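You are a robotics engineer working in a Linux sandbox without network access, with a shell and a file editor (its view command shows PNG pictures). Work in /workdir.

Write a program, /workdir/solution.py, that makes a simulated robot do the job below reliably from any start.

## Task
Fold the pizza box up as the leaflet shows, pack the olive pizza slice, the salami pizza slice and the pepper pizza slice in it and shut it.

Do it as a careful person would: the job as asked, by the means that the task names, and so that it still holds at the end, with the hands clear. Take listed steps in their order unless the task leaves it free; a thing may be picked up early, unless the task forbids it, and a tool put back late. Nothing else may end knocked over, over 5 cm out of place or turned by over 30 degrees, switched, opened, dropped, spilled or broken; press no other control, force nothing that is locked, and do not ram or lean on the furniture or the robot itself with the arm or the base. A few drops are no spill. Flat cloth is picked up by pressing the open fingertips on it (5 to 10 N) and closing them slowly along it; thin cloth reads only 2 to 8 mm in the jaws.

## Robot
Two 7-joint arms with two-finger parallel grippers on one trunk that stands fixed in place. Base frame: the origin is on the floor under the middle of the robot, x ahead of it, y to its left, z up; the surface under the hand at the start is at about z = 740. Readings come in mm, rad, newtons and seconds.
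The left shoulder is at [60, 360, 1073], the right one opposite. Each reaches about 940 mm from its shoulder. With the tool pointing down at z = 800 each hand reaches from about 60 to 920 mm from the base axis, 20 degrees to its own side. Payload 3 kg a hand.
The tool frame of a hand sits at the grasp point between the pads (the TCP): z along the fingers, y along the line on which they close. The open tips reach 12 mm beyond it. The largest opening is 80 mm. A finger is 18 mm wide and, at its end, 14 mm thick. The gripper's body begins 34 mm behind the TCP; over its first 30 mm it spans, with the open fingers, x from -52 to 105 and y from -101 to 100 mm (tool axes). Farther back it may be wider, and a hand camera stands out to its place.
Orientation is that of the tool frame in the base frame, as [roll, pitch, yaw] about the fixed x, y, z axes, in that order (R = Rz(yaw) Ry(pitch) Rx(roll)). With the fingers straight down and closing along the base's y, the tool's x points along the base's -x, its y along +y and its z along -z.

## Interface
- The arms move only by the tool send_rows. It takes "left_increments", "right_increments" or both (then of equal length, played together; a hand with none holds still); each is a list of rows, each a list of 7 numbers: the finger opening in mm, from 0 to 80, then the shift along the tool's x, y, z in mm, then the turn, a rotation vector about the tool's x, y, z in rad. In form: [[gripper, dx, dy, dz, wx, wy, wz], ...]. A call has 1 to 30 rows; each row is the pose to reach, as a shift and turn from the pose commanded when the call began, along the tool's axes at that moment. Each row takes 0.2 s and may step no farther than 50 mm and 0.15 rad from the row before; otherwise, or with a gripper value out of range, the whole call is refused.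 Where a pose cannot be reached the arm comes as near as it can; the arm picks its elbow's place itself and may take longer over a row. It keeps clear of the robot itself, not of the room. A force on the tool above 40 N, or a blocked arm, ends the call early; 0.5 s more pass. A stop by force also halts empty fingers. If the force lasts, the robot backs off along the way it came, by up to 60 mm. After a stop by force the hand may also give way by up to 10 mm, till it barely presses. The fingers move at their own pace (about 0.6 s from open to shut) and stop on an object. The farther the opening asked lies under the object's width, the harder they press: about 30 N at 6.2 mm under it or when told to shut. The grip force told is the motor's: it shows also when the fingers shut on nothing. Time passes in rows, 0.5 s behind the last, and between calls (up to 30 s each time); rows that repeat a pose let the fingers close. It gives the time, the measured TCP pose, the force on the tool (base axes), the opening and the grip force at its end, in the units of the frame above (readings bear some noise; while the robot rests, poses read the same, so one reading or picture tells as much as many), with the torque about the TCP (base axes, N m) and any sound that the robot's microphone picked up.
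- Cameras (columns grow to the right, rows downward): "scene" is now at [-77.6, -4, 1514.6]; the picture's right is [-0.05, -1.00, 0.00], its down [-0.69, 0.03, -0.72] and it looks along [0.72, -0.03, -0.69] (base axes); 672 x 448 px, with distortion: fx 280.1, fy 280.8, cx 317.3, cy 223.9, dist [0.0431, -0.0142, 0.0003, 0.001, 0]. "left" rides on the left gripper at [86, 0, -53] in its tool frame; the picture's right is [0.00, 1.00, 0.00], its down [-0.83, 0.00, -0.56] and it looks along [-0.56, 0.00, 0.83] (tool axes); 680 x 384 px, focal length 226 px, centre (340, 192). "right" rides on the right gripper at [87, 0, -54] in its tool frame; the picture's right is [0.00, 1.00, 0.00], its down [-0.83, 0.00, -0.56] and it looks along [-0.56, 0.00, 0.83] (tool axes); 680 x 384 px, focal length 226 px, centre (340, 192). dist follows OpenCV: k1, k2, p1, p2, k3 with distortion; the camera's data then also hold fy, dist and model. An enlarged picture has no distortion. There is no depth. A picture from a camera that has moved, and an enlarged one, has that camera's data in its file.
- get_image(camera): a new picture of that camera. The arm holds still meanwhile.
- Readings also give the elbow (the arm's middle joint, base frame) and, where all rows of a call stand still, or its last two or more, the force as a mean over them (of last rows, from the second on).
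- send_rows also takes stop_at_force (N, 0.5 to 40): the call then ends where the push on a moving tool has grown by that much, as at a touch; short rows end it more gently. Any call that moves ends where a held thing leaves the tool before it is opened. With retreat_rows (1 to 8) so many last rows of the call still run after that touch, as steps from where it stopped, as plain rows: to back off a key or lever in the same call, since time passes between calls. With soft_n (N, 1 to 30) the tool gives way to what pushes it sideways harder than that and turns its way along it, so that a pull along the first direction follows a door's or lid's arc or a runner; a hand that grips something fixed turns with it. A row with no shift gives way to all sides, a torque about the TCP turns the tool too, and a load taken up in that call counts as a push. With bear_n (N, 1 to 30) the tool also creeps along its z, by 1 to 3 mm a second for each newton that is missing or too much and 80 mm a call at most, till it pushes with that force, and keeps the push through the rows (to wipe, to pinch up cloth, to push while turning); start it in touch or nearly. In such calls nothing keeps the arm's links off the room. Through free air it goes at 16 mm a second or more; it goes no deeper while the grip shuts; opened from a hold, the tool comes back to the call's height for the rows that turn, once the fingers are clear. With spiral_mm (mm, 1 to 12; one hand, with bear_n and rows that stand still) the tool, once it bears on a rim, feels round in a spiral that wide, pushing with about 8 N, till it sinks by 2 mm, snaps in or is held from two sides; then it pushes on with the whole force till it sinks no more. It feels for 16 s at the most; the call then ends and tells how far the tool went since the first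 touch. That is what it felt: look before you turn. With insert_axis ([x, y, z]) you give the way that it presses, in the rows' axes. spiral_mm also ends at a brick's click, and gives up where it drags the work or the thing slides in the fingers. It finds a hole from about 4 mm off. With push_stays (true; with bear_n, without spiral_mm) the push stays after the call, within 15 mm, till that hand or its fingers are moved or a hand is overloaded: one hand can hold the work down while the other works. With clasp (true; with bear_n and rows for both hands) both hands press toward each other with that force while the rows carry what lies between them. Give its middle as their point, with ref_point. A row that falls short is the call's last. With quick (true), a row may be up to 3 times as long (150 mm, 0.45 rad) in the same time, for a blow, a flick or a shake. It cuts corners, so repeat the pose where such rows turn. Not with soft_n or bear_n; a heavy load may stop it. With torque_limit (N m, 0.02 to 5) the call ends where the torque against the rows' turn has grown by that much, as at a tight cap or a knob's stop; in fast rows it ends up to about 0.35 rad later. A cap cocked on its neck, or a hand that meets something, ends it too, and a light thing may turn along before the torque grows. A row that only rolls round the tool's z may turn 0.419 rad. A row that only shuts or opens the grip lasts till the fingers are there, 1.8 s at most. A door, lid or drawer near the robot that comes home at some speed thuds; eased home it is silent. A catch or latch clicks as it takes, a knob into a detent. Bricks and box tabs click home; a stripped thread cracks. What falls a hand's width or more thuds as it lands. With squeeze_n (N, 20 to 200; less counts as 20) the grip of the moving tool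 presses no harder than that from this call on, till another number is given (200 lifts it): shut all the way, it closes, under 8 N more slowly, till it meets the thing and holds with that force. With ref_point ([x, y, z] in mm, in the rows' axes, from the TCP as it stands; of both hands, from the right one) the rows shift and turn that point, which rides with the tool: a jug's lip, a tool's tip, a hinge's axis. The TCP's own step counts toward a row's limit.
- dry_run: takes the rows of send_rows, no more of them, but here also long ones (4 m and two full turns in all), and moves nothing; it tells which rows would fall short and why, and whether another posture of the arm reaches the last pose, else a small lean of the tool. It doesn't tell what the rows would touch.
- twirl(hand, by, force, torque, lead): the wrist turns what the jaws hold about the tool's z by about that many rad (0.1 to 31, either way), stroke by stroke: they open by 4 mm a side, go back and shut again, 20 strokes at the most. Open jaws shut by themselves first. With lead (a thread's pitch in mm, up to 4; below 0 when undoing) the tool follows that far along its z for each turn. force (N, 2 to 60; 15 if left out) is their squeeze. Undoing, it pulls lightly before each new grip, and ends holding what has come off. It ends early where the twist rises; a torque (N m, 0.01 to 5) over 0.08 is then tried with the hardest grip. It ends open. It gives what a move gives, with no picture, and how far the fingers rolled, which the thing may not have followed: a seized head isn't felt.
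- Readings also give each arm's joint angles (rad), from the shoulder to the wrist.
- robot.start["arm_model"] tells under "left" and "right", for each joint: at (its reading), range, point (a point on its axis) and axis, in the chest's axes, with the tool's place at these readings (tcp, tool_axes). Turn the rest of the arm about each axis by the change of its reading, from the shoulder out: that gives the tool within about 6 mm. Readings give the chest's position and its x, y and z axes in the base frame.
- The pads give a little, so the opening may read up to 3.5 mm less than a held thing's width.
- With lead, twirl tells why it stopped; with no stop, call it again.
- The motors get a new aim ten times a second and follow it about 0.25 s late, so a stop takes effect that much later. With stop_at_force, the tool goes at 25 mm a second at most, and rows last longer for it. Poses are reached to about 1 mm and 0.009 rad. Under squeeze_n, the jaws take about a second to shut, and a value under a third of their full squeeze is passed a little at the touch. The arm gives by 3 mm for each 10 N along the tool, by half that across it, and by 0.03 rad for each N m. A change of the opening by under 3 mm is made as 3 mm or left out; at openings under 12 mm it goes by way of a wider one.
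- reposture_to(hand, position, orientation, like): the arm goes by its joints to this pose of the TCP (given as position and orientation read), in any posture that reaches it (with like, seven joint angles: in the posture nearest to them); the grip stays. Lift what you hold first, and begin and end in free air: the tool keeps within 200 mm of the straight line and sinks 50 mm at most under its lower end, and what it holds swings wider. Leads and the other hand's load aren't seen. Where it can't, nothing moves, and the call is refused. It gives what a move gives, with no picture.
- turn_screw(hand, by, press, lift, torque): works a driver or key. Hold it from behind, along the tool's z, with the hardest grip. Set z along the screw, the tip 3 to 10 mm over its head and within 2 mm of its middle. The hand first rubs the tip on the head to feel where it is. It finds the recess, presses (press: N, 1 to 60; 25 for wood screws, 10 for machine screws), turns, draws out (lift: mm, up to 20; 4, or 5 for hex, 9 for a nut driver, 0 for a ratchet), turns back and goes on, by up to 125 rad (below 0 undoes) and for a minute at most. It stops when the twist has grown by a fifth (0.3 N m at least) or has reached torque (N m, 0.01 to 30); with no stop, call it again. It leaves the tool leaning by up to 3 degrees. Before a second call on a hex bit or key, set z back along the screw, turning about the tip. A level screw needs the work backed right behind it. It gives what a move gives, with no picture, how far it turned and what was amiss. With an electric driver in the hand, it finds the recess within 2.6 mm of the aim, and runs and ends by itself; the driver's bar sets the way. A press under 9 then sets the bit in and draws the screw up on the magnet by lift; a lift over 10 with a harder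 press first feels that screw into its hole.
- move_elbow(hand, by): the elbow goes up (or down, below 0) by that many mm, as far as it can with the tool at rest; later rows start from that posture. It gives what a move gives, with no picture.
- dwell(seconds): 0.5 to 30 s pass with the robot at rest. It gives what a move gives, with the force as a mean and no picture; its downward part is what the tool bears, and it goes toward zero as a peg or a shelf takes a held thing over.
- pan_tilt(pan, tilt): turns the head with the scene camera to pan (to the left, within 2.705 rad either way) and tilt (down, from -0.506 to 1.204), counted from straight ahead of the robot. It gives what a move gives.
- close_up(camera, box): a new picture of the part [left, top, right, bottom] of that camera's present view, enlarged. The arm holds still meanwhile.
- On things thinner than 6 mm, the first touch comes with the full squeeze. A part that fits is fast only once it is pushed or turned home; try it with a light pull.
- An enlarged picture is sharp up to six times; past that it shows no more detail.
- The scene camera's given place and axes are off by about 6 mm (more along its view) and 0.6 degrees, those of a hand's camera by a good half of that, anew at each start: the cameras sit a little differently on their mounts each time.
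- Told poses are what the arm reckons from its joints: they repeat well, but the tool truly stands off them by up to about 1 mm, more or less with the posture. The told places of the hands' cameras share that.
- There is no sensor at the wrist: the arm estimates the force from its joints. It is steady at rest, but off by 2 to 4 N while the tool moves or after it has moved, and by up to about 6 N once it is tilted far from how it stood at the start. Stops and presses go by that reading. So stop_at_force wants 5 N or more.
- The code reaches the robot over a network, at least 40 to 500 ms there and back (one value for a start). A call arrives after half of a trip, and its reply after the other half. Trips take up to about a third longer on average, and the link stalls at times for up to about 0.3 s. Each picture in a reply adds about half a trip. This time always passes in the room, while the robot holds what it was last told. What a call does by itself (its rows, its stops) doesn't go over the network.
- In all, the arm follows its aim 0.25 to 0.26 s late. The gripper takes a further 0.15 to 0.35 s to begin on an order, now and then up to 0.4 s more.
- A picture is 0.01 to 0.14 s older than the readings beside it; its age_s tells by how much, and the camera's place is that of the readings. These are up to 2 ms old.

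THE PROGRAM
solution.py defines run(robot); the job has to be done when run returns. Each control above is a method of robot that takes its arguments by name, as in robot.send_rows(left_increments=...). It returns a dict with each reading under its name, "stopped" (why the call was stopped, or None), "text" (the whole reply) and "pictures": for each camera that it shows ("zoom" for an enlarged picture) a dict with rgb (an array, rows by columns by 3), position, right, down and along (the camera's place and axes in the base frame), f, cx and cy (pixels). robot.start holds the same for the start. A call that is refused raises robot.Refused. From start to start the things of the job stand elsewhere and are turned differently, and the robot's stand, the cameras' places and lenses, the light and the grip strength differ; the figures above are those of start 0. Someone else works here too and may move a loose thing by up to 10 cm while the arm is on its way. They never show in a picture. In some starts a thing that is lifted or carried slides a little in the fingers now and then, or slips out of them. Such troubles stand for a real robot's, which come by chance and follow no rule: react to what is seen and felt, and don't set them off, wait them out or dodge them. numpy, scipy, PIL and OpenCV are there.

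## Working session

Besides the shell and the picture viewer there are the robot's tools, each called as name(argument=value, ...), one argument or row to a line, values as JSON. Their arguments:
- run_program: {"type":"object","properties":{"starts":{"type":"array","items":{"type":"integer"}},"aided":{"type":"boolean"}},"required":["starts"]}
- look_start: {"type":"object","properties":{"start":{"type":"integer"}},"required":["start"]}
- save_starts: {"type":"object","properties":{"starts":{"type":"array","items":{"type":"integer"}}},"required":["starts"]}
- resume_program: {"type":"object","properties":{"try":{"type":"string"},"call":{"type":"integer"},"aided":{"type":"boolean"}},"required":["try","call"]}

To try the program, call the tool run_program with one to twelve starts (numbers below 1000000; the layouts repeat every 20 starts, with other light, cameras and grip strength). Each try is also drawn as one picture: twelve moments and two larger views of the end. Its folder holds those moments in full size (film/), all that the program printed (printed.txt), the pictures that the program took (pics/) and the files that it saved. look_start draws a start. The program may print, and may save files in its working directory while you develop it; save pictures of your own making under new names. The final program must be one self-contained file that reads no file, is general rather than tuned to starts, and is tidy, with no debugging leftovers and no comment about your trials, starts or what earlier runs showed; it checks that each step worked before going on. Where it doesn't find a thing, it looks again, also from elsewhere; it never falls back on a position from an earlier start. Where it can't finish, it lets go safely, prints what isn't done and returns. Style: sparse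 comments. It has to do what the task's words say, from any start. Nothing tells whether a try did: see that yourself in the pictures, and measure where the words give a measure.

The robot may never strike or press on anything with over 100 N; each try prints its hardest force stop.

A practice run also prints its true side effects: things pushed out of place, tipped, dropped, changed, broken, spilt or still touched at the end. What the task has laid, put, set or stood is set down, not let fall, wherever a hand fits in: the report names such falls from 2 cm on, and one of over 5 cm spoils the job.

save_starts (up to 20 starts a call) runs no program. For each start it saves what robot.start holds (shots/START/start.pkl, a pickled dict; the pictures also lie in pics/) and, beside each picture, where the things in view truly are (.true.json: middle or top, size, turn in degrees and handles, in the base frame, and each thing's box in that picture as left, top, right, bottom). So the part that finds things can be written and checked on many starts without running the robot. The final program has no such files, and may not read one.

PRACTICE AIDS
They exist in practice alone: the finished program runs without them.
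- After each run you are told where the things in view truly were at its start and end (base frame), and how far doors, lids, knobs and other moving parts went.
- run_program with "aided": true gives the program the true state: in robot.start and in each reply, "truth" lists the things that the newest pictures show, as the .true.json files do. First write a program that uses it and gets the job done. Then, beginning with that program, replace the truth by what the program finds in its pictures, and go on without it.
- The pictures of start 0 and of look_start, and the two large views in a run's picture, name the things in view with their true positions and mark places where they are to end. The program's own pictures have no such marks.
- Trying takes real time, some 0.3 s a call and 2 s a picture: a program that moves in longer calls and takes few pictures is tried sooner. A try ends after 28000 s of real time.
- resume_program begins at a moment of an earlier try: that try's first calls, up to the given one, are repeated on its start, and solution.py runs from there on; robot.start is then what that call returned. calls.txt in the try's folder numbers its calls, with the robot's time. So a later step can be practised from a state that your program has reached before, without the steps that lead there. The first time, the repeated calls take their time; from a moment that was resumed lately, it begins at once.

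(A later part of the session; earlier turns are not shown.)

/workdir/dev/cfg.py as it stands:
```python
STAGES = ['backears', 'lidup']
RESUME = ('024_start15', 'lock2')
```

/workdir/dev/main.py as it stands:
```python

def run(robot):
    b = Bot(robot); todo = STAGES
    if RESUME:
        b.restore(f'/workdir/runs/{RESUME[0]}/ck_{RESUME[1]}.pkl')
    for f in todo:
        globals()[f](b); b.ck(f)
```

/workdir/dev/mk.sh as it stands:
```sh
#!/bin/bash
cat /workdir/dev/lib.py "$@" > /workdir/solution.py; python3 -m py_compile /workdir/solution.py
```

```bash
cd /workdir && cat dev/lib.py && cat dev/go.sh dev/mont.py
```

```text
import json
import numpy as np
import cv2
from PIL import Image
from scipy.spatial.transform import Rotation as Rot

HANDS = ('left', 'right')
A = lambda *v: np.array(v, float)
def unit(v): v = np.asarray(v, float); return v / np.linalg.norm(v)
def rot(axis, deg): return Rot.from_rotvec(unit(axis) * np.radians(deg)).as_matrix()
def frame(z, x):
    z = unit(z); x = np.asarray(x, float); x = unit(x - z * (x @ z))
    return np.column_stack([x, np.cross(z, x), z])
DOWN = frame([0, 0, -1], [-1, 0, 0])
np.set_printoptions(precision=1, suppress=True, linewidth=200)

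class Bot:
    def __init__(s, robot):
        s.r = robot; s.last = robot.start; s.cmd = {}; s.grip = {}; s.T = {}; s.n = 0
        s.note(robot.start)
        for h in HANDS:
            s.cmd[h] = s.meas(h); s.grip[h] = float(np.clip(s.last[h + '_finger_gap'], 0, 80))
            if s.grip[h] < 1.5: s.grip[h] = 0
    def note(s, r):
        if 'left_position' in r: s.last = r
        tr = r.get('truth') or []
        for t in tr: s.T[t['name'].replace('pizza box ', '')] = t
        s.seen = [t['name'].replace('pizza box ', '') for t in tr]
        for line in r.get('text', '').split('\n'):
            if any(w in line.lower() for w in ('sound', 'click', 'thud', 'hear', 'short', 'crack')): print('   !', line[:200])
        return r
    def meas(s, h):
        return np.array(s.last[h + '_position'], float), Rot.from_euler('xyz', s.last[h + '_orientation']).as_matrix()
    def sync(s, h):
        e = s.meas(h)[0] - s.cmd[h][0]
        if np.linalg.norm(e) > 2: print('   sync', h, e); s.cmd[h] = s.meas(h)
    def force(s, h): return np.array(s.last[h + '_ft_force'])
    def dense(s, paths, step, turn):
        n = max(len(p) for p in paths.values())
        cur = {h: (*s.cmd[h], s.grip[h]) for h in paths}; out = {h: [] for h in paths}
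        for i in range(n):
            nxt = {}
            for h, p in paths.items():
                w = p[i] if i < len(p) and p[i] is not None else cur[h]
                nxt[h] = (cur[h][0] if w[0] is None else np.asarray(w[0], float), cur[h][1] if len(w) < 2 or w[1] is None else w[1], cur[h][2] if len(w) < 3 or w[2] is None else w[2])
            rv = {h: Rot.from_matrix(cur[h][1].T @ nxt[h][1]).as_rotvec() for h in paths}
            k = max(1, *[int(np.ceil(max(np.linalg.norm(nxt[h][0] - cur[h][0]) / step, np.linalg.norm(rv[h]) / turn) - 1e-6)) for h in paths])
            for j in range(1, k + 1):
                for h in paths:
                    out[h].append((cur[h][0] + (nxt[h][0] - cur[h][0]) * j / k, cur[h][1] @ Rot.from_rotvec(rv[h] * j / k).as_matrix(), nxt[h][2]))
            cur = nxt
        return out
    def rows(s, h, poses):
        p0, R0 = s.cmd[h]
        return [[float(g), *map(float, R0.T @ (p - p0)), *map(float, Rot.from_matrix(R0.T @ R).as_rotvec())] for p, R, g in poses]
    def go(s, left=None, right=None, step=40, turn=0.14, **kw):
        paths = {h: p for h, p in (('left', left), ('right', right)) if p}
        d = s.dense(paths, step, turn); n = len(next(iter(d.values())))
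        i = -30
        while i + 30 < n:
            i += 30
            r = s.note(s.r.send_rows(**{h + '_increments': s.rows(h, d[h][i:i + 30]) for h in d}, **kw)); s.n += 1
            for h in d:
                w = d[h][min(i + 29, n - 1)]; s.cmd[h] = w[:2]; s.grip[h] = w[2]
            if r['stopped']:
                print('   stopped:', r['stopped'][:90])
                for h in d: s.cmd[h] = s.meas(h)
                if 'left the tool' in r['stopped']:
                    i += max(1, int(r['stopped'].split('row ')[1].split()[0]) - 1) - 30; continue
                return r
            for h in d:
                if h + ' hand out of reach' in r['text'] and np.linalg.norm(s.meas(h)[0] - s.cmd[h][0]) > 3: s.cmd[h] = s.meas(h)
        return r
    def one(s, h, path, **kw): return s.go(**{h: path}, **kw)
    def pic(s, cam, name=None, box=None):
        r = s.note(s.r.close_up(camera=cam, box=[int(b) for b in box]) if box is not None else s.r.get_image(camera=cam)); s.n += 1
        p = r['pictures']['zoom' if box is not None else cam]
        if name:
            Image.fromarray(p['rgb']).save(name + '.png')
            json.dump({k: (v.tolist() if hasattr(v, 'tolist') else v) for k, v in p.items() if k != 'rgb'}, open(name + '.json', 'w'))
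        return p
    def box(s):
        t = s.T['pizza box']; yaw = t['yaw'] - 180
        m = [(A(0, 0), t['centre'])] + [(A(*v), s.T[k]['pivot']) for k, v in (('right side', (-101.5, 0)), ('left side', (101.5, 0)), ('front wall', (0, 106.5)), ('back wall', (0, -106.5))) if k in s.seen]
        a = np.array([x[0] for x in m]); w = np.array([x[1][:2] for x in m])
        if len(m) > 3:
            a0, w0 = a - a.mean(0), w - w.mean(0); y2 = np.degrees(np.arctan2((a0[:, 0] * w0[:, 1] - a0[:, 1] * w0[:, 0]).sum(), (a0 * w0).sum()))
            yaw += ((y2 - yaw + 180) % 360 - 180) / 2
        s.B = rot([0, 0, 1], yaw); s.c = A(*(w.mean(0) - s.B[:2, :2] @ a.mean(0)), 740)
    def ck(s, name):
        import pickle
        pickle.dump({k: v for k, v in s.__dict__.items() if k not in ('r', 'last')}, open(f'ck_{name}.pkl', 'wb')); print(f'== checkpoint {name} after call {s.n}')
    def restore(s, path):
        import pickle
        T, cmd, grip = s.T, s.cmd, s.grip; s.__dict__.update(pickle.load(open(path, 'rb'))); s.T.update(T)
        for h in HANDS:
            if np.linalg.norm(cmd[h][0] - s.cmd[h][0]) > 25: s.cmd[h] = cmd[h]; s.grip[h] = grip[h]
    def snap(s, name, at=(0, 0, 30), w=110):
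        p = s.r.start['pictures'].get('scene') if not hasattr(s, 'sc') else s.sc
        s.sc = {k: v for k, v in p.items() if k != 'rgb'}
        u, v = project(s.sc, s.P(*at))[0]; s.pic('scene', name, [u - w, v - w / 1.5, u + w, v + w / 1.5])
    def P(s, x, y, z): return s.c + s.B @ A(x, y, z)
    def D(s, x, y, z): return s.B @ A(x, y, z)
    def W(s, p, R, g=None, at=(0, 0, 12)): return (s.P(*p) - s.B @ R @ A(*at), s.B @ R, g)
    def loc(s, p): return s.B.T @ (np.asarray(p) - s.c)
    def show(s, tag='', hands=HANDS, only=None):
        ab = lambda n: ''.join(w[0] for w in n.split()).upper() if n != 'lid' else 'lid'
        t = s.T['pizza box']
        print(f'[{s.n}] {tag}', 'box', s.loc(t['centre']).round(), t['yaw'], t.get('tilt'), ' '.join(f"{ab(n)}={s.T[n]['now']:.0f}" for n in sorted(s.seen) if 'now' in s.T[n] and (ab(n) in only.split() if only else abs(s.T[n]['now']) >= 1)),
              *[f"| {h[0]} {s.loc(s.meas(h)[0] + 12 * s.meas(h)[1][:, 2])} F{s.B.T @ s.force(h)}" for h in hands])

def project(p, P):
    d = np.atleast_2d(P) - p['position']
    x, y, z = d @ p['right'], d @ p['down'], d @ p['along']
    x, y = x / z, y / z
    if 'dist' in p:
        k1, k2, p1, p2, k3 = p['dist']; r2 = x * x + y * y; k = 1 + k1 * r2 + k2 * r2 ** 2 + k3 * r2 ** 3
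        x, y = x * k + 2 * p1 * x * y + p2 * (r2 + 2 * x * x), y * k + p1 * (r2 + 2 * y * y) + 2 * p2 * x * y
    return np.column_stack([p['cx'] + p['f'] * x, p['cy'] + p.get('fy', p['f']) * y])

def wall(s, a, y, t=0, r=38, cam=1, hx=101.5):
    Q = rot([0, 1, 0], -s * a); d = Q @ A(s, 0, 0)
    z = -d * np.cos(np.radians(t)) - A(0, 1, 0) * np.sin(np.radians(t))
    return A(s * hx, y, 1.5) + r * d, frame(z, A(0, cam, 0))
def probe(b, tag, **paths):
    d = b.dense(paths, 1e9, 1.0)
    try: t = b.r.dry_run(**{h + '_increments': b.rows(h, d[h]) for h in d})['text']
    except Exception as e: t = repr(e)
    t = ' '.join(l for l in t.split('\n') if not l.split(':')[0].endswith(('time_s', 'position', 'orientation', 'force', 'torque', 'gap', 'angles', 'elbow', 'axes', 'tilt')))
    print(tag, '>', t[:230])
#!/bin/bash
# usage: go.sh "stage1 stage2" [rundir checkpoint]
cd /workdir
python3 - "$@" > dev/cfg.py <<'P'
import sys
print('STAGES =', sys.argv[1].split()); print('RESUME =', tuple(sys.argv[2:4]) or None)
P
dev/mk.sh dev/st.py dev/cfg.py dev/main.py
import sys, glob
from PIL import Image
run = sorted(glob.glob('/workdir/runs/*'))[-1] if sys.argv[1] == '-' else glob.glob('/workdir/runs/' + sys.argv[1] + '*')[0]
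ims = [Image.open(f'{run}/{n}.png').convert('RGB') for n in sys.argv[2:]]
c = 1 if len(ims) == 1 else 2 if len(ims) <= 4 else 3
w = {1: 900, 2: 600, 3: 448}[c]; h = w * 2 // 3
m = Image.new('RGB', (c * w, -(-len(ims) // c) * h))
for i, im in enumerate(ims):
    k = min(w / im.width, h / im.height); m.paste(im.resize((int(im.width * k), int(im.height * k)), Image.LANCZOS), (i % c * w, i // c * h))
m.save('/workdir/m.png')
```

```bash
cd /workdir && cat dev/st.py && ls runs | tail -5
```

```text
O = (0, 0, 0)
EDGE = 503
def arc(a0, a1, d=8): return np.linspace(a0, a1, int(np.ceil(abs(a1 - a0) / d)) + 1)[1:]
def WW(b, w, g): return b.W(w[0], w[1], g, O)
def up(b, h, dz, g=None): return (b.cmd[h][0] + A(0, 0, dz), None, g)
def back(b, h, d, g=None): return (b.cmd[h][0] - d * b.cmd[h][1][:, 2], None, g)

def drag(b):
    b.box(); b.snap('a0')
    R = rot([0, 1, 0], -30) @ DOWN; at = (9, 0, 12)
    b.go(right=[b.W((0, -85, 150), R, 80, at), b.W((0, -85, 14), R, 80, at)])
    b.go(right=[b.W((0, -85, 0), R, 80, at)] * 2, step=5); b.show('press', ['right'])
    b.c = A(EDGE + 108, -160, 740); b.B = np.eye(3)
    b.go(right=[b.W((0, -85, 0), R, 80, at)] * 3, step=12, turn=.03); b.show('dragged', ['right'])
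    b.go(right=[up(b, 'right', 150)])
    b.snap('a1'); b.box()

def press(b, h, s, y, a0, a1, lean=0, hx=101.5, r=41):
    R = rot([0, 1, 0], s * lean) @ DOWN; at = (9 * s, 0, 12)
    def tip(a):
        t = np.radians(a - 90)
        if a < 90: return b.W((s * (hx + 50 * np.sin(-t) + 1.5), y, 34), R, 0, at)
        return b.W((s * (hx - r * np.sin(t) + 1.5 * np.cos(t)), y, 1.5 + r * np.cos(t) + 1.5 * np.sin(t)), R, 0, at)
    return tip


def place(b, h, c, yaw=0, lift=0, **kw):
    p, R = b.cmd[h]; pl, Rl = b.loc(p), b.B.T @ R
    c0, y0 = b.c.copy(), np.degrees(np.arctan2(b.B[1, 0], b.B[0, 0])); path = []
    for k in np.linspace(0, 1, 9):
        b.c = c0 + k * (A(*c, 740) - c0); b.B = rot([0, 0, 1], y0 + k * (yaw - y0))
        path.append(b.W(pl + A(0, 0, lift), Rl, None, O))
    b.one(h, path + [b.W(pl, Rl, None, O)], step=20, turn=.08)

def sweep(b, s, y, a, hx=101.5, L=50, r=42, g=80):
    t = np.radians(a); d, n = A(np.cos(t), np.sin(t)), A(np.sin(t), -np.cos(t))
    k = np.clip((a - 85) / 25, 0, 1)
    e = (1 - k) * (L * d + A(4, -11)) + k * r * d + 1.5 * n
    return b.W((s * (hx + e[0]), y, 1.5 + e[1]), frame([0, 0, -1], [0, -1, 0]), g, (0, s * (g / 2 + 14), 12))

def sides(b):
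    w = lambda a, g, r=40: WW(b, wall(-1, a, 50, r=r), g)
    b.go(left=[w(90, 70, 200), w(60, 70, 120), w(30, 70, 80)], right=[((420, -450, 1000), None, 70)])
    b.go(left=[w(30, 70), w(30, 70), w(30, 0), w(30, 0)], step=10)
    b.go(left=[w(a, 0) for a in [*arc(30, 123, 6), *arc(123, 70, 6)]])
    place(b, 'left', (EDGE + 100, -170), -90, lift=2); b.snap('b0', w=150); b.show('S', ['left'])
    v = lambda a, g, r=40: WW(b, wall(1, a, -135, r=r, cam=-1), g)
    b.go(right=[v(60, 70, 200), v(30, 70, 100)])
    b.go(right=[v(30, 70), v(30, 70), v(30, 0), v(30, 0)], step=10)
    b.go(right=[v(a, 0) for a in arc(30, 124, 6)]); b.show('120')
    b.go(right=[v(a, 0) for a in arc(124, 62, 6)] + [v(62, 40), v(62, 40, 100)]); b.snap('b2', w=150); b.show('free')

def over(b):
    w = lambda a, g, r=40: WW(b, wall(-1, a, 50, r=r), g)
    p = sweep(b, 1, 50, 45)
    b.go(right=[up(b, 'right', 60), (p[0] + A(0, 0, 70), p[1], 80), p], step=25)
    b.go(right=[sweep(b, 1, 50, a) for a in arc(45, 110)], step=8); b.pic('right', 'b2'); b.show('swept')
    b.go(right=[sweep(b, 1, 50, a) for a in [*arc(110, 165), 165]], step=8); b.pic('right', 'b3'); b.show('swept')
    b.go(right=[sweep(b, 1, 50, a) for a in arc(165, 70)], step=10); b.go(right=[up(b, 'right', 80)], left=[w(70, 0)]); b.snap('b4'); b.show('free', [])

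def earpose(b, s, e, a, th, g, cam, r=42, h=44):
    a, th = np.radians([a, th]); u, n = A(s * np.cos(a), 0, np.sin(a)), A(-s * np.sin(a), 0, np.cos(a))
    d = A(0, e, 0) * np.cos(th) + n * np.sin(th)
    return b.W(A(s * 101.5, e * 103.5, 1.5) + r * d + h * u, frame(-u, cam * d), g, O)

def ear(b, h, s, e, cam, rest=62, top=142, th0=0):
    p = lambda a, th, g, **k: earpose(b, s, e, a, th, g, cam, **k)
    b.one(h, [p(rest + 5, th0, 40, h=110), p(rest, th0, 40, h=80)])
    b.one(h, [p(rest, th0, 40), p(rest, th0, 40), p(rest, th0, 0), p(rest, th0, 0)], step=15); print(b.last[h + '_finger_gap'])
    b.one(h, [p(85, th0, 0)] + [p(85, t, 0) for t in arc(th0, top)] + [p(85, top, 0)]); b.snap(f'e{s}{e}'); b.show('ear', [h])
    b.one(h, [p(85, t, 0) for t in arc(top, 75)] + [p(rest + 3, 75, 0), p(rest + 3, 75, 30), p(rest + 3, 75, 30), p(rest + 3, 75, 30, h=110)]); b.snap(f'f{s}{e}'); b.show('  free', [])

def ears(b):
    ear(b, 'right', 1, 1, -1, rest=83, th0=-15)
    b.go(right=[((450, -450, 1000), DOWN, 40)])
    place(b, 'left', (EDGE + 130, -170), 0, lift=2)
    b.go(left=[(None, None, 40), (None, None, 40), back(b, 'left', 70, 40), b.W((-150, 200, 130), DOWN, 40)]); b.snap('c0'); b.show('free', [])
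    v = lambda a, g, r=38: WW(b, wall(-1, a, -70, r=r, cam=-1), g)
    b.go(right=[v(70, 40, 150), v(60, 40, 80)])
    b.go(right=[v(60, 40), v(60, 40), v(60, 0), v(60, 0), v(75, 0), v(88, 0)], step=15); b.show('hold'); print(b.last['right_finger_gap'])
    ear(b, 'left', -1, 1, -1, rest=85)

def front(b):
    b.sync('left')
    p, R = wall(-1, 90, -70, cam=-1)
    lift = lambda t: b.W(p + A(101.5, 0, 0) + A(101.5, 0, 0) + rot([0, 1, 0], t) @ A(-203, 0, 0), R, 0, O)
    def shovel(th):
        X = -55 + 50 * np.clip((th - 25) / 35, 0, 1)
        lean = min(35, 90 - th); t = np.radians(th); Q = rot([1, 0, 0], -lean)
        e = A(X, 106.5 + 107.5 * np.cos(t), 1.5 + 107.5 * np.sin(t)) + Q @ A(0, 1.5, -15)
        return b.W(e, Q @ DOWN, 80, (0, 40, 12))
    s0 = shovel(13)
    b.go(right=[lift(t) for t in arc(0, 18, 5)], left=[(s0[0] + b.D(0, 40, 60), s0[1], 80)])
    b.go(left=[(s0[0] + b.D(0, 40, 0), s0[1], 80), s0], step=12); b.pic('left', 'g0'); b.show('under')
    b.go(right=[lift(t) for t in arc(18, 0, 3)]); b.pic('left', 'g1'); b.show('laid')
    b.go(left=[shovel(t) for t in arc(13, 85, 5)]); b.pic('left', 'g2'); b.show('raised')
    b.go(left=[shovel(t) for t in arc(85, 30, 10)] + [(None, None, 80)]); b.go(left=[up(b, 'left', 70)]); b.snap('g3', (0, 80, 30), 80); b.show('free', [])

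def roll(b):
    X = 0
    def q(psi, g, r=None):
        t = np.radians(psi); k = np.clip((psi - 70) / 20, 0, 1); r = r or 44 - 4 * k
        p = A(X, 106.5, 52.5) + 7 * A(0, -np.sin(t / 2), np.cos(t / 2)) + r * A(0, -np.sin(t), np.cos(t)) + 1.5 * A(0, np.cos(t), np.sin(t))
        if g is None: g = max(13, 109 - p[1])
        return b.W(p, DOWN, g, (0, -g / 2 - 14 * (1 - k), 12))
    def push(th): return b.W((X, 108 + 95 * np.cos(np.radians(th)) + 10 * np.cos(np.radians(th)), 1.5 + 95 * np.sin(np.radians(th))), DOWN, 70, (0, -49, 12))
    p = b.W((X, 225, 40), DOWN, 70, (0, -49, 12))
    b.go(left=[(p[0] + A(0, 0, 60), p[1], 70), p])
    b.go(left=[push(t) for t in arc(30, 90)] + [q(a, 70) for a in arc(0, 60)], step=10); b.pic('left', 'h0'); b.show('60')
    b.go(left=[q(a, 70) for a in arc(60, 95)], step=8); b.pic('left', 'h1'); b.show('95')
    b.go(left=[q(a, 70) for a in arc(95, 120)], step=8); b.pic('left', 'h2'); b.show('120')
    b.go(left=[q(120, g) for g in (64, 58, 52)] + [q(a, None) for a in arc(120, 150, 4)], step=8); b.pic('left', 'h3'); b.show('150')
    b.go(left=[q(a, None) for a in arc(150, 178, 4)] + [(None, None, 0)] * 2, step=8); b.pic('left', 'h4'); b.show('shut'); print(b.last['left_finger_gap'])
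    b.go(left=[(None, None, 40)] * 3 + [up(b, 'left', 70)]); b.pic('left', 'h5'); b.show('free', [])

def lock(b):
    def rep(t): b.pic('left', 'k' + t.split()[0]); b.show(t, ['left'], 'FW WT IW'); print('     gap', b.last['left_finger_gap'], b.last['left_finger_force'])
    b.grip['left'] = 0; rep('0')
    b.go(left=[(None, None, 0)] * 4, squeeze_n=200); rep('1 sq200')
    b.go(left=[(None, None, 3)] * 4); rep('2 g3')
    b.go(left=[up(b, 'left', 5)] + [(None, None, 3)] * 2, step=2); rep('3 up')
    b.go(left=[(None, None, 30)] * 2 + [up(b, 'left', -8)] + [(None, None, 3)] * 3, step=3); rep('4 again')
    b.go(left=[(None, None, 40)] * 3); rep('5 free')

def lock2(b):
    def rep(t):
        x = b.last['text']; b.snap('k' + t.split()[0], (0, 80, 20), 45); b.show(t, ['left'], 'FW WT IW'); print('     ', [k for k in b.last if 'left' not in k and 'right' not in k], x[:80].replace('\n', ' '))
    b.go(left=[up(b, 'left', 70), (None, None, 0)]); rep('0')
    b.go(left=[b.W((0, 99, 62), DOWN, 0)], step=15)
    b.go(left=[b.W((0, 99, 48), DOWN, 0)] * 3, step=4); print(b.last['text'][-300:]); rep('1 press')
    b.go(left=[b.W((0, 200, 150), DOWN, 0)]); rep('2 free')
    b.pic('left', 'k3')

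def backears(b):
    b.box(); b.sync('left')
    b.go(right=[(None, None, 30)] * 2 + [up(b, 'right', 80), b.W((-100, -200, 130), wall(-1, 90, 0, cam=-1)[1], 30)]); b.sync('right')
    b.snap('m0'); b.box()
    w = lambda g, r=40: WW(b, wall(-1, 90, 75, r=r), g)
    b.go(left=[w(30, 130), w(30, 80)]); b.go(left=[w(30), w(30), w(0), w(0)], step=15)
    ear(b, 'right', -1, -1, -1, rest=89); ear(b, 'right', 1, -1, 1, rest=89)

def panel(b, el, h, d0, a, r, g, cam, off=0):
    Q = rot([1, 0, 0], -el); n = A(0, 0, 1); d0 = A(*d0); t = np.radians(a)
    d = d0 * np.cos(t) + n * np.sin(t)
    p = A(0, -106.5, 1.5) + Q @ (A(h[0], h[1] + 106.5, 0) + r * d + off * n)
    return b.W(p, Q @ frame(-d, cam * np.cross(n, d0)), g, O)

def crimp(f):
    return [f(0, 75, 42, 11), f(0, 45, 42, 11)], [f(0, r, g, g / 2 - 1.5 - u) for r, g, u in ((30, 42, 8), (14, 42, 8), (4, 42, 6), (-4, 38, 4), (-10, 32, 2), (-15, 26, 1), (-19, 20, 0), (-22, 14, 0), (-24, 0, -1.5), (-24, 0, -1.5))]

def lidup(b):
    b.go(right=[((450, -450, 1000), DOWN, 70)])
    place(b, 'left', (EDGE + 130, -120), -35, lift=2)
    f = lambda el, a, g, r=30, off=0: panel(b, el, (0, -360), (0, -1, 0), a, r, g, -1, off)
    b.go(right=[f(-2, 60, 70, 200), f(-2, 15, 70, 100)])
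    b.go(right=[f(-2, 15, 70), f(-2, 15, 70), f(-2, 15, 0), f(-2, 15, 0)], step=12); print(b.last['right_finger_gap'])
    b.go(right=[f(e, 15, 0) for e in arc(-2, 90, 5)], step=25); b.snap('n0', w=150); b.show('up')
    b.go(right=[f(e, 15, 0) for e in arc(90, 35, 5)] + [f(35, a, 0) for a in arc(15, 105)], step=25); b.snap('n1', w=150); b.show('flap')
    b.go(right=[f(35, a, 0) for a in arc(105, 52)] + [f(35, 52, 60), f(35, 52, 60), f(35, 52, 60, 90)]); b.snap('n2', w=150); b.show('free', [])
020_start15
021_start15
022_start15
023_start15
024_start15
```

```bash
cd /workdir && cat dev/cfg.py dev/main.py dev/mk.sh && tail -20 solution.py && ls start0 start0/pics
```

```text
STAGES = ['backears', 'lidup']
RESUME = ('024_start15', 'lock2')

def run(robot):
    b = Bot(robot); todo = STAGES
    if RESUME:
        b.restore(f'/workdir/runs/{RESUME[0]}/ck_{RESUME[1]}.pkl')
    for f in todo:
        globals()[f](b); b.ck(f)
#!/bin/bash
cat /workdir/dev/lib.py "$@" > /workdir/solution.py; python3 -m py_compile /workdir/solution.py
    return [f(0, 75, 42, 11), f(0, 45, 42, 11)], [f(0, r, g, g / 2 - 1.5 - u) for r, g, u in ((30, 42, 8), (14, 42, 8), (4, 42, 6), (-4, 38, 4), (-10, 32, 2), (-15, 26, 1), (-19, 20, 0), (-22, 14, 0), (-24, 0, -1.5), (-24, 0, -1.5))]

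def lidup(b):
    b.go(right=[((450, -450, 1000), DOWN, 70)])
    place(b, 'left', (EDGE + 130, -120), -35, lift=2)
    f = lambda el, a, g, r=30, off=0: panel(b, el, (0, -360), (0, -1, 0), a, r, g, -1, off)
    b.go(right=[f(-2, 60, 70, 200), f(-2, 15, 70, 100)])
    b.go(right=[f(-2, 15, 70), f(-2, 15, 70), f(-2, 15, 0), f(-2, 15, 0)], step=12); print(b.last['right_finger_gap'])
    b.go(right=[f(e, 15, 0) for e in arc(-2, 90, 5)], step=25); b.snap('n0', w=150); b.show('up')
    b.go(right=[f(e, 15, 0) for e in arc(90, 35, 5)] + [f(35, a, 0) for a in arc(15, 105)], step=25); b.snap('n1', w=150); b.show('flap')
    b.go(right=[f(35, a, 0) for a in arc(105, 52)] + [f(35, 52, 60), f(35, 52, 60), f(35, 52, 60, 90)]); b.snap('n2', w=150); b.show('free', [])
STAGES = ['backears', 'lidup']
RESUME = ('024_start15', 'lock2')

def run(robot):
    b = Bot(robot); todo = STAGES
    if RESUME:
        b.restore(f'/workdir/runs/{RESUME[0]}/ck_{RESUME[1]}.pkl')
    for f in todo:
        globals()[f](b); b.ck(f)
start0:
pics

start0/pics:
000_left.json
000_left.png
000_right.json
000_right.png
000_scene.json
000_scene.png
```

resume_program(
  try="024_start15",
  call=82,
  aided=true,
)

```text
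start 15: the program ran to its end; ended at 249 s after 26 calls; force stops 0; side effects: pizza box right side is still touched; picture: runs/025_start15/film.png
truly, at the start (base frame, mm): pizza box middle [637.0, -25.0, 741.0], turned 180.0 degrees; olive pizza slice middle [870.0, 259.0, 753.0], turned 64.0 degrees; pizza box inside top [637.0, -26.0, 743.0], turned 180.0 degrees; salami pizza slice middle [792.0, 292.0, 753.0], turned 67.0 degrees; pepper pizza slice middle [715.0, 324.0, 753.0], turned 70.0 degrees; pizza box right back ear middle [509.0, -156.0, 741.0], turned to 0.0 degrees (shut 90.0, open 0.0); pizza box back wall middle [636.0, -157.0, 741.0], turned to -0.0 degrees (shut 90.0, open 0.0); pizza box right lid wing middle [519.0, -287.0, 741.0], turned to 0.0 degrees (shut 90.0, open 0.0); pizza box right side middle [509.0, -24.0, 741.0], turned to -0.0 degrees (shut 90.0, open 0.0); pizza box lid middle [636.0, -284.0, 741.0], turned to 0.0 degrees (shut 90.0, open 0.0); pizza box left back ear middle [763.0, -157.0, 741.0], turned to 0.0 degrees (shut 90.0, open 0.0); pizza box left lid wing middle [753.0, -288.0, 741.0], turned to 0.0 degrees (shut 90.0, open 0.0); pizza box inner wall middle [637.0, 165.0, 741.0], turned to 0.0 degrees (shut 90.0, open 0.0); pizza box lid flap middle [636.0, -406.0, 741.0], turned to 0.0 degrees (shut 90.0, open 0.0); pizza box left side middle [764.0, -25.0, 741.0], turned to 0.0 degrees (shut 90.0, open 0.0); pizza box right front ear middle [510.0, 108.0, 741.0], turned to -0.0 degrees (shut 90.0, open 0.0)
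truly, at the end (base frame, mm): pizza box middle [631.0, -121.0, 749.0], turned 145.0 degrees; olive pizza slice middle [870.0, 259.0, 753.0], turned 64.0 degrees; pizza box inside top [630.0, -123.0, 751.0], turned 145.0 degrees; salami pizza slice middle [792.0, 292.0, 753.0], turned 67.0 degrees; pepper pizza slice middle [715.0, 324.0, 753.0], turned 70.0 degrees; pizza box right side middle [549.0, -62.0, 775.0], turned to 89.9 degrees (shut 90.0, open 0.0); pizza box lid flap middle [439.0, -396.0, 885.0], turned to 47.1 degrees (shut 90.0, open 0.0); pizza box inner wall middle [689.0, -38.0, 769.0], turned to 98.3 degrees (shut 90.0, open 0.0); pizza box wall top middle [692.0, -34.0, 793.0], turned to 80.8 degrees (shut 90.0, open 0.0); pizza box front wall middle [693.0, -32.0, 767.0], turned to 89.5 degrees (shut 90.0, open 0.0); pizza box left front ear middle [751.0, -77.0, 768.0], turned to 89.6 degrees (shut 90.0, open 0.0); pizza box lid middle [491.0, -321.0, 811.0], turned to 29.4 degrees (shut 90.0, open 0.0); pizza box right back ear middle [508.0, -168.0, 783.0], turned to 75.1 degrees (shut 90.0, open 0.0); pizza box right lid wing middle [393.0, -257.0, 813.0], turned to 0.1 degrees (shut 90.0, open 0.0); pizza box left lid wing middle [585.0, -391.0, 813.0], turned to 0.4 degrees (shut 90.0, open 0.0); pizza box left side middle [716.0, -178.0, 775.0], turned to 88.7 degrees (shut 90.0, open 0.0)
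truly, parts that move: pizza box right back ear turns from 90 (shut) to 0 (open) degrees: 0 at the start, 0 to 142.7 on the way, 75.1 at the end; pizza box back wall turns from 90 (shut) to 0 (open) degrees: -0 at the start, -4.1 to -0 on the way, -2.2 at the end; pizza box right lid wing turns from 90 (shut) to 0 (open) degrees: 0 at the start, 0 to 0.1 on the way, 0.1 at the end; pizza box right side turns from 90 (shut) to 0 (open) degrees: -0 at the start, -0 to 91.5 on the way, 89.9 at the end; pizza box lid turns from 90 (shut) to 0 (open) degrees: 0 at the start, -0.1 to 79.3 on the way, 29.4 at the end; pizza box left back ear turns from 90 (shut) to 0 (open) degrees: 0 at the start, -5.5 to 142.1 on the way, 75.3 at the end; pizza box left lid wing turns from 90 (shut) to 0 (open) degrees: 0 at the start, 0 to 0.4 on the way, 0.4 at the end; pizza box inner wall turns from 90 (shut) to 0 (open) degrees: 0 at the start, 0 to 106.6 on the way, 98.3 at the end
   sync left [ 0.6  1.8 -4.9]
2.3
[79] ear box [-1. -3.  3.] 179.0 1 FW=90 IW=98 LBE=-6 LS=89 RBE=143 RFE=90 RS=89 WT=81 | r [-78.  -69.4  36.6] F[ 1.8  3.1 -0.5]
[81]   free box [-1.  0.  2.] 180.0 0 FW=90 IW=98 LBE=-6 LS=89 RBE=74 RFE=90 RS=90 WT=81
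2.3
[85] ear box [ 2. -2.  3.] 180.0 1 FW=90 IW=98 LBE=142 LS=88 RBE=74 RFE=90 RS=89 WT=81 | r [ 77.5 -69.   37.2] F[-3.8  3.8 -1.9]
[87]   free box [-1.  0.  2.] 180.0 0 FW=90 IW=98 LBE=74 LS=92 RBE=74 RFE=90 RS=89 WT=81
== checkpoint backears after call 87
2.9
[93] up box [ 3. -4. 21.] 145.0 10 FW=90 IW=98 LBE=75 LS=89 lid=79 RBE=75 RS=89 WT=81 | l [-100.3   76.5   33.8] F[-1.8  1.3  7.1] | r [  -0.7 -103.2  273.2] F[-0.1 -1.4 -3.8]
[95] flap box [ 1. -1. 10.] 145.0 4 BW=-4 FW=90 IW=98 LS=89 lid=40 LF=99 RBE=75 RS=90 WT=81 | l [-102.    76.7   31. ] F[-0.  -0.3  3.5] | r [  -1.1 -300.7  160.3] F[ 0.8 -0.1  0.1]
[97] free box [-1. -2.  9.] 145.0 4 BW=-2 FW=90 IW=98 LS=89 lid=29 LF=47 RBE=75 RS=90 WT=81
== checkpoint lidup after call 97
```

```bash
cd /workdir && python3 dev/mont.py - e1-1 n0 n1 n2
```

```text
(no output)
```

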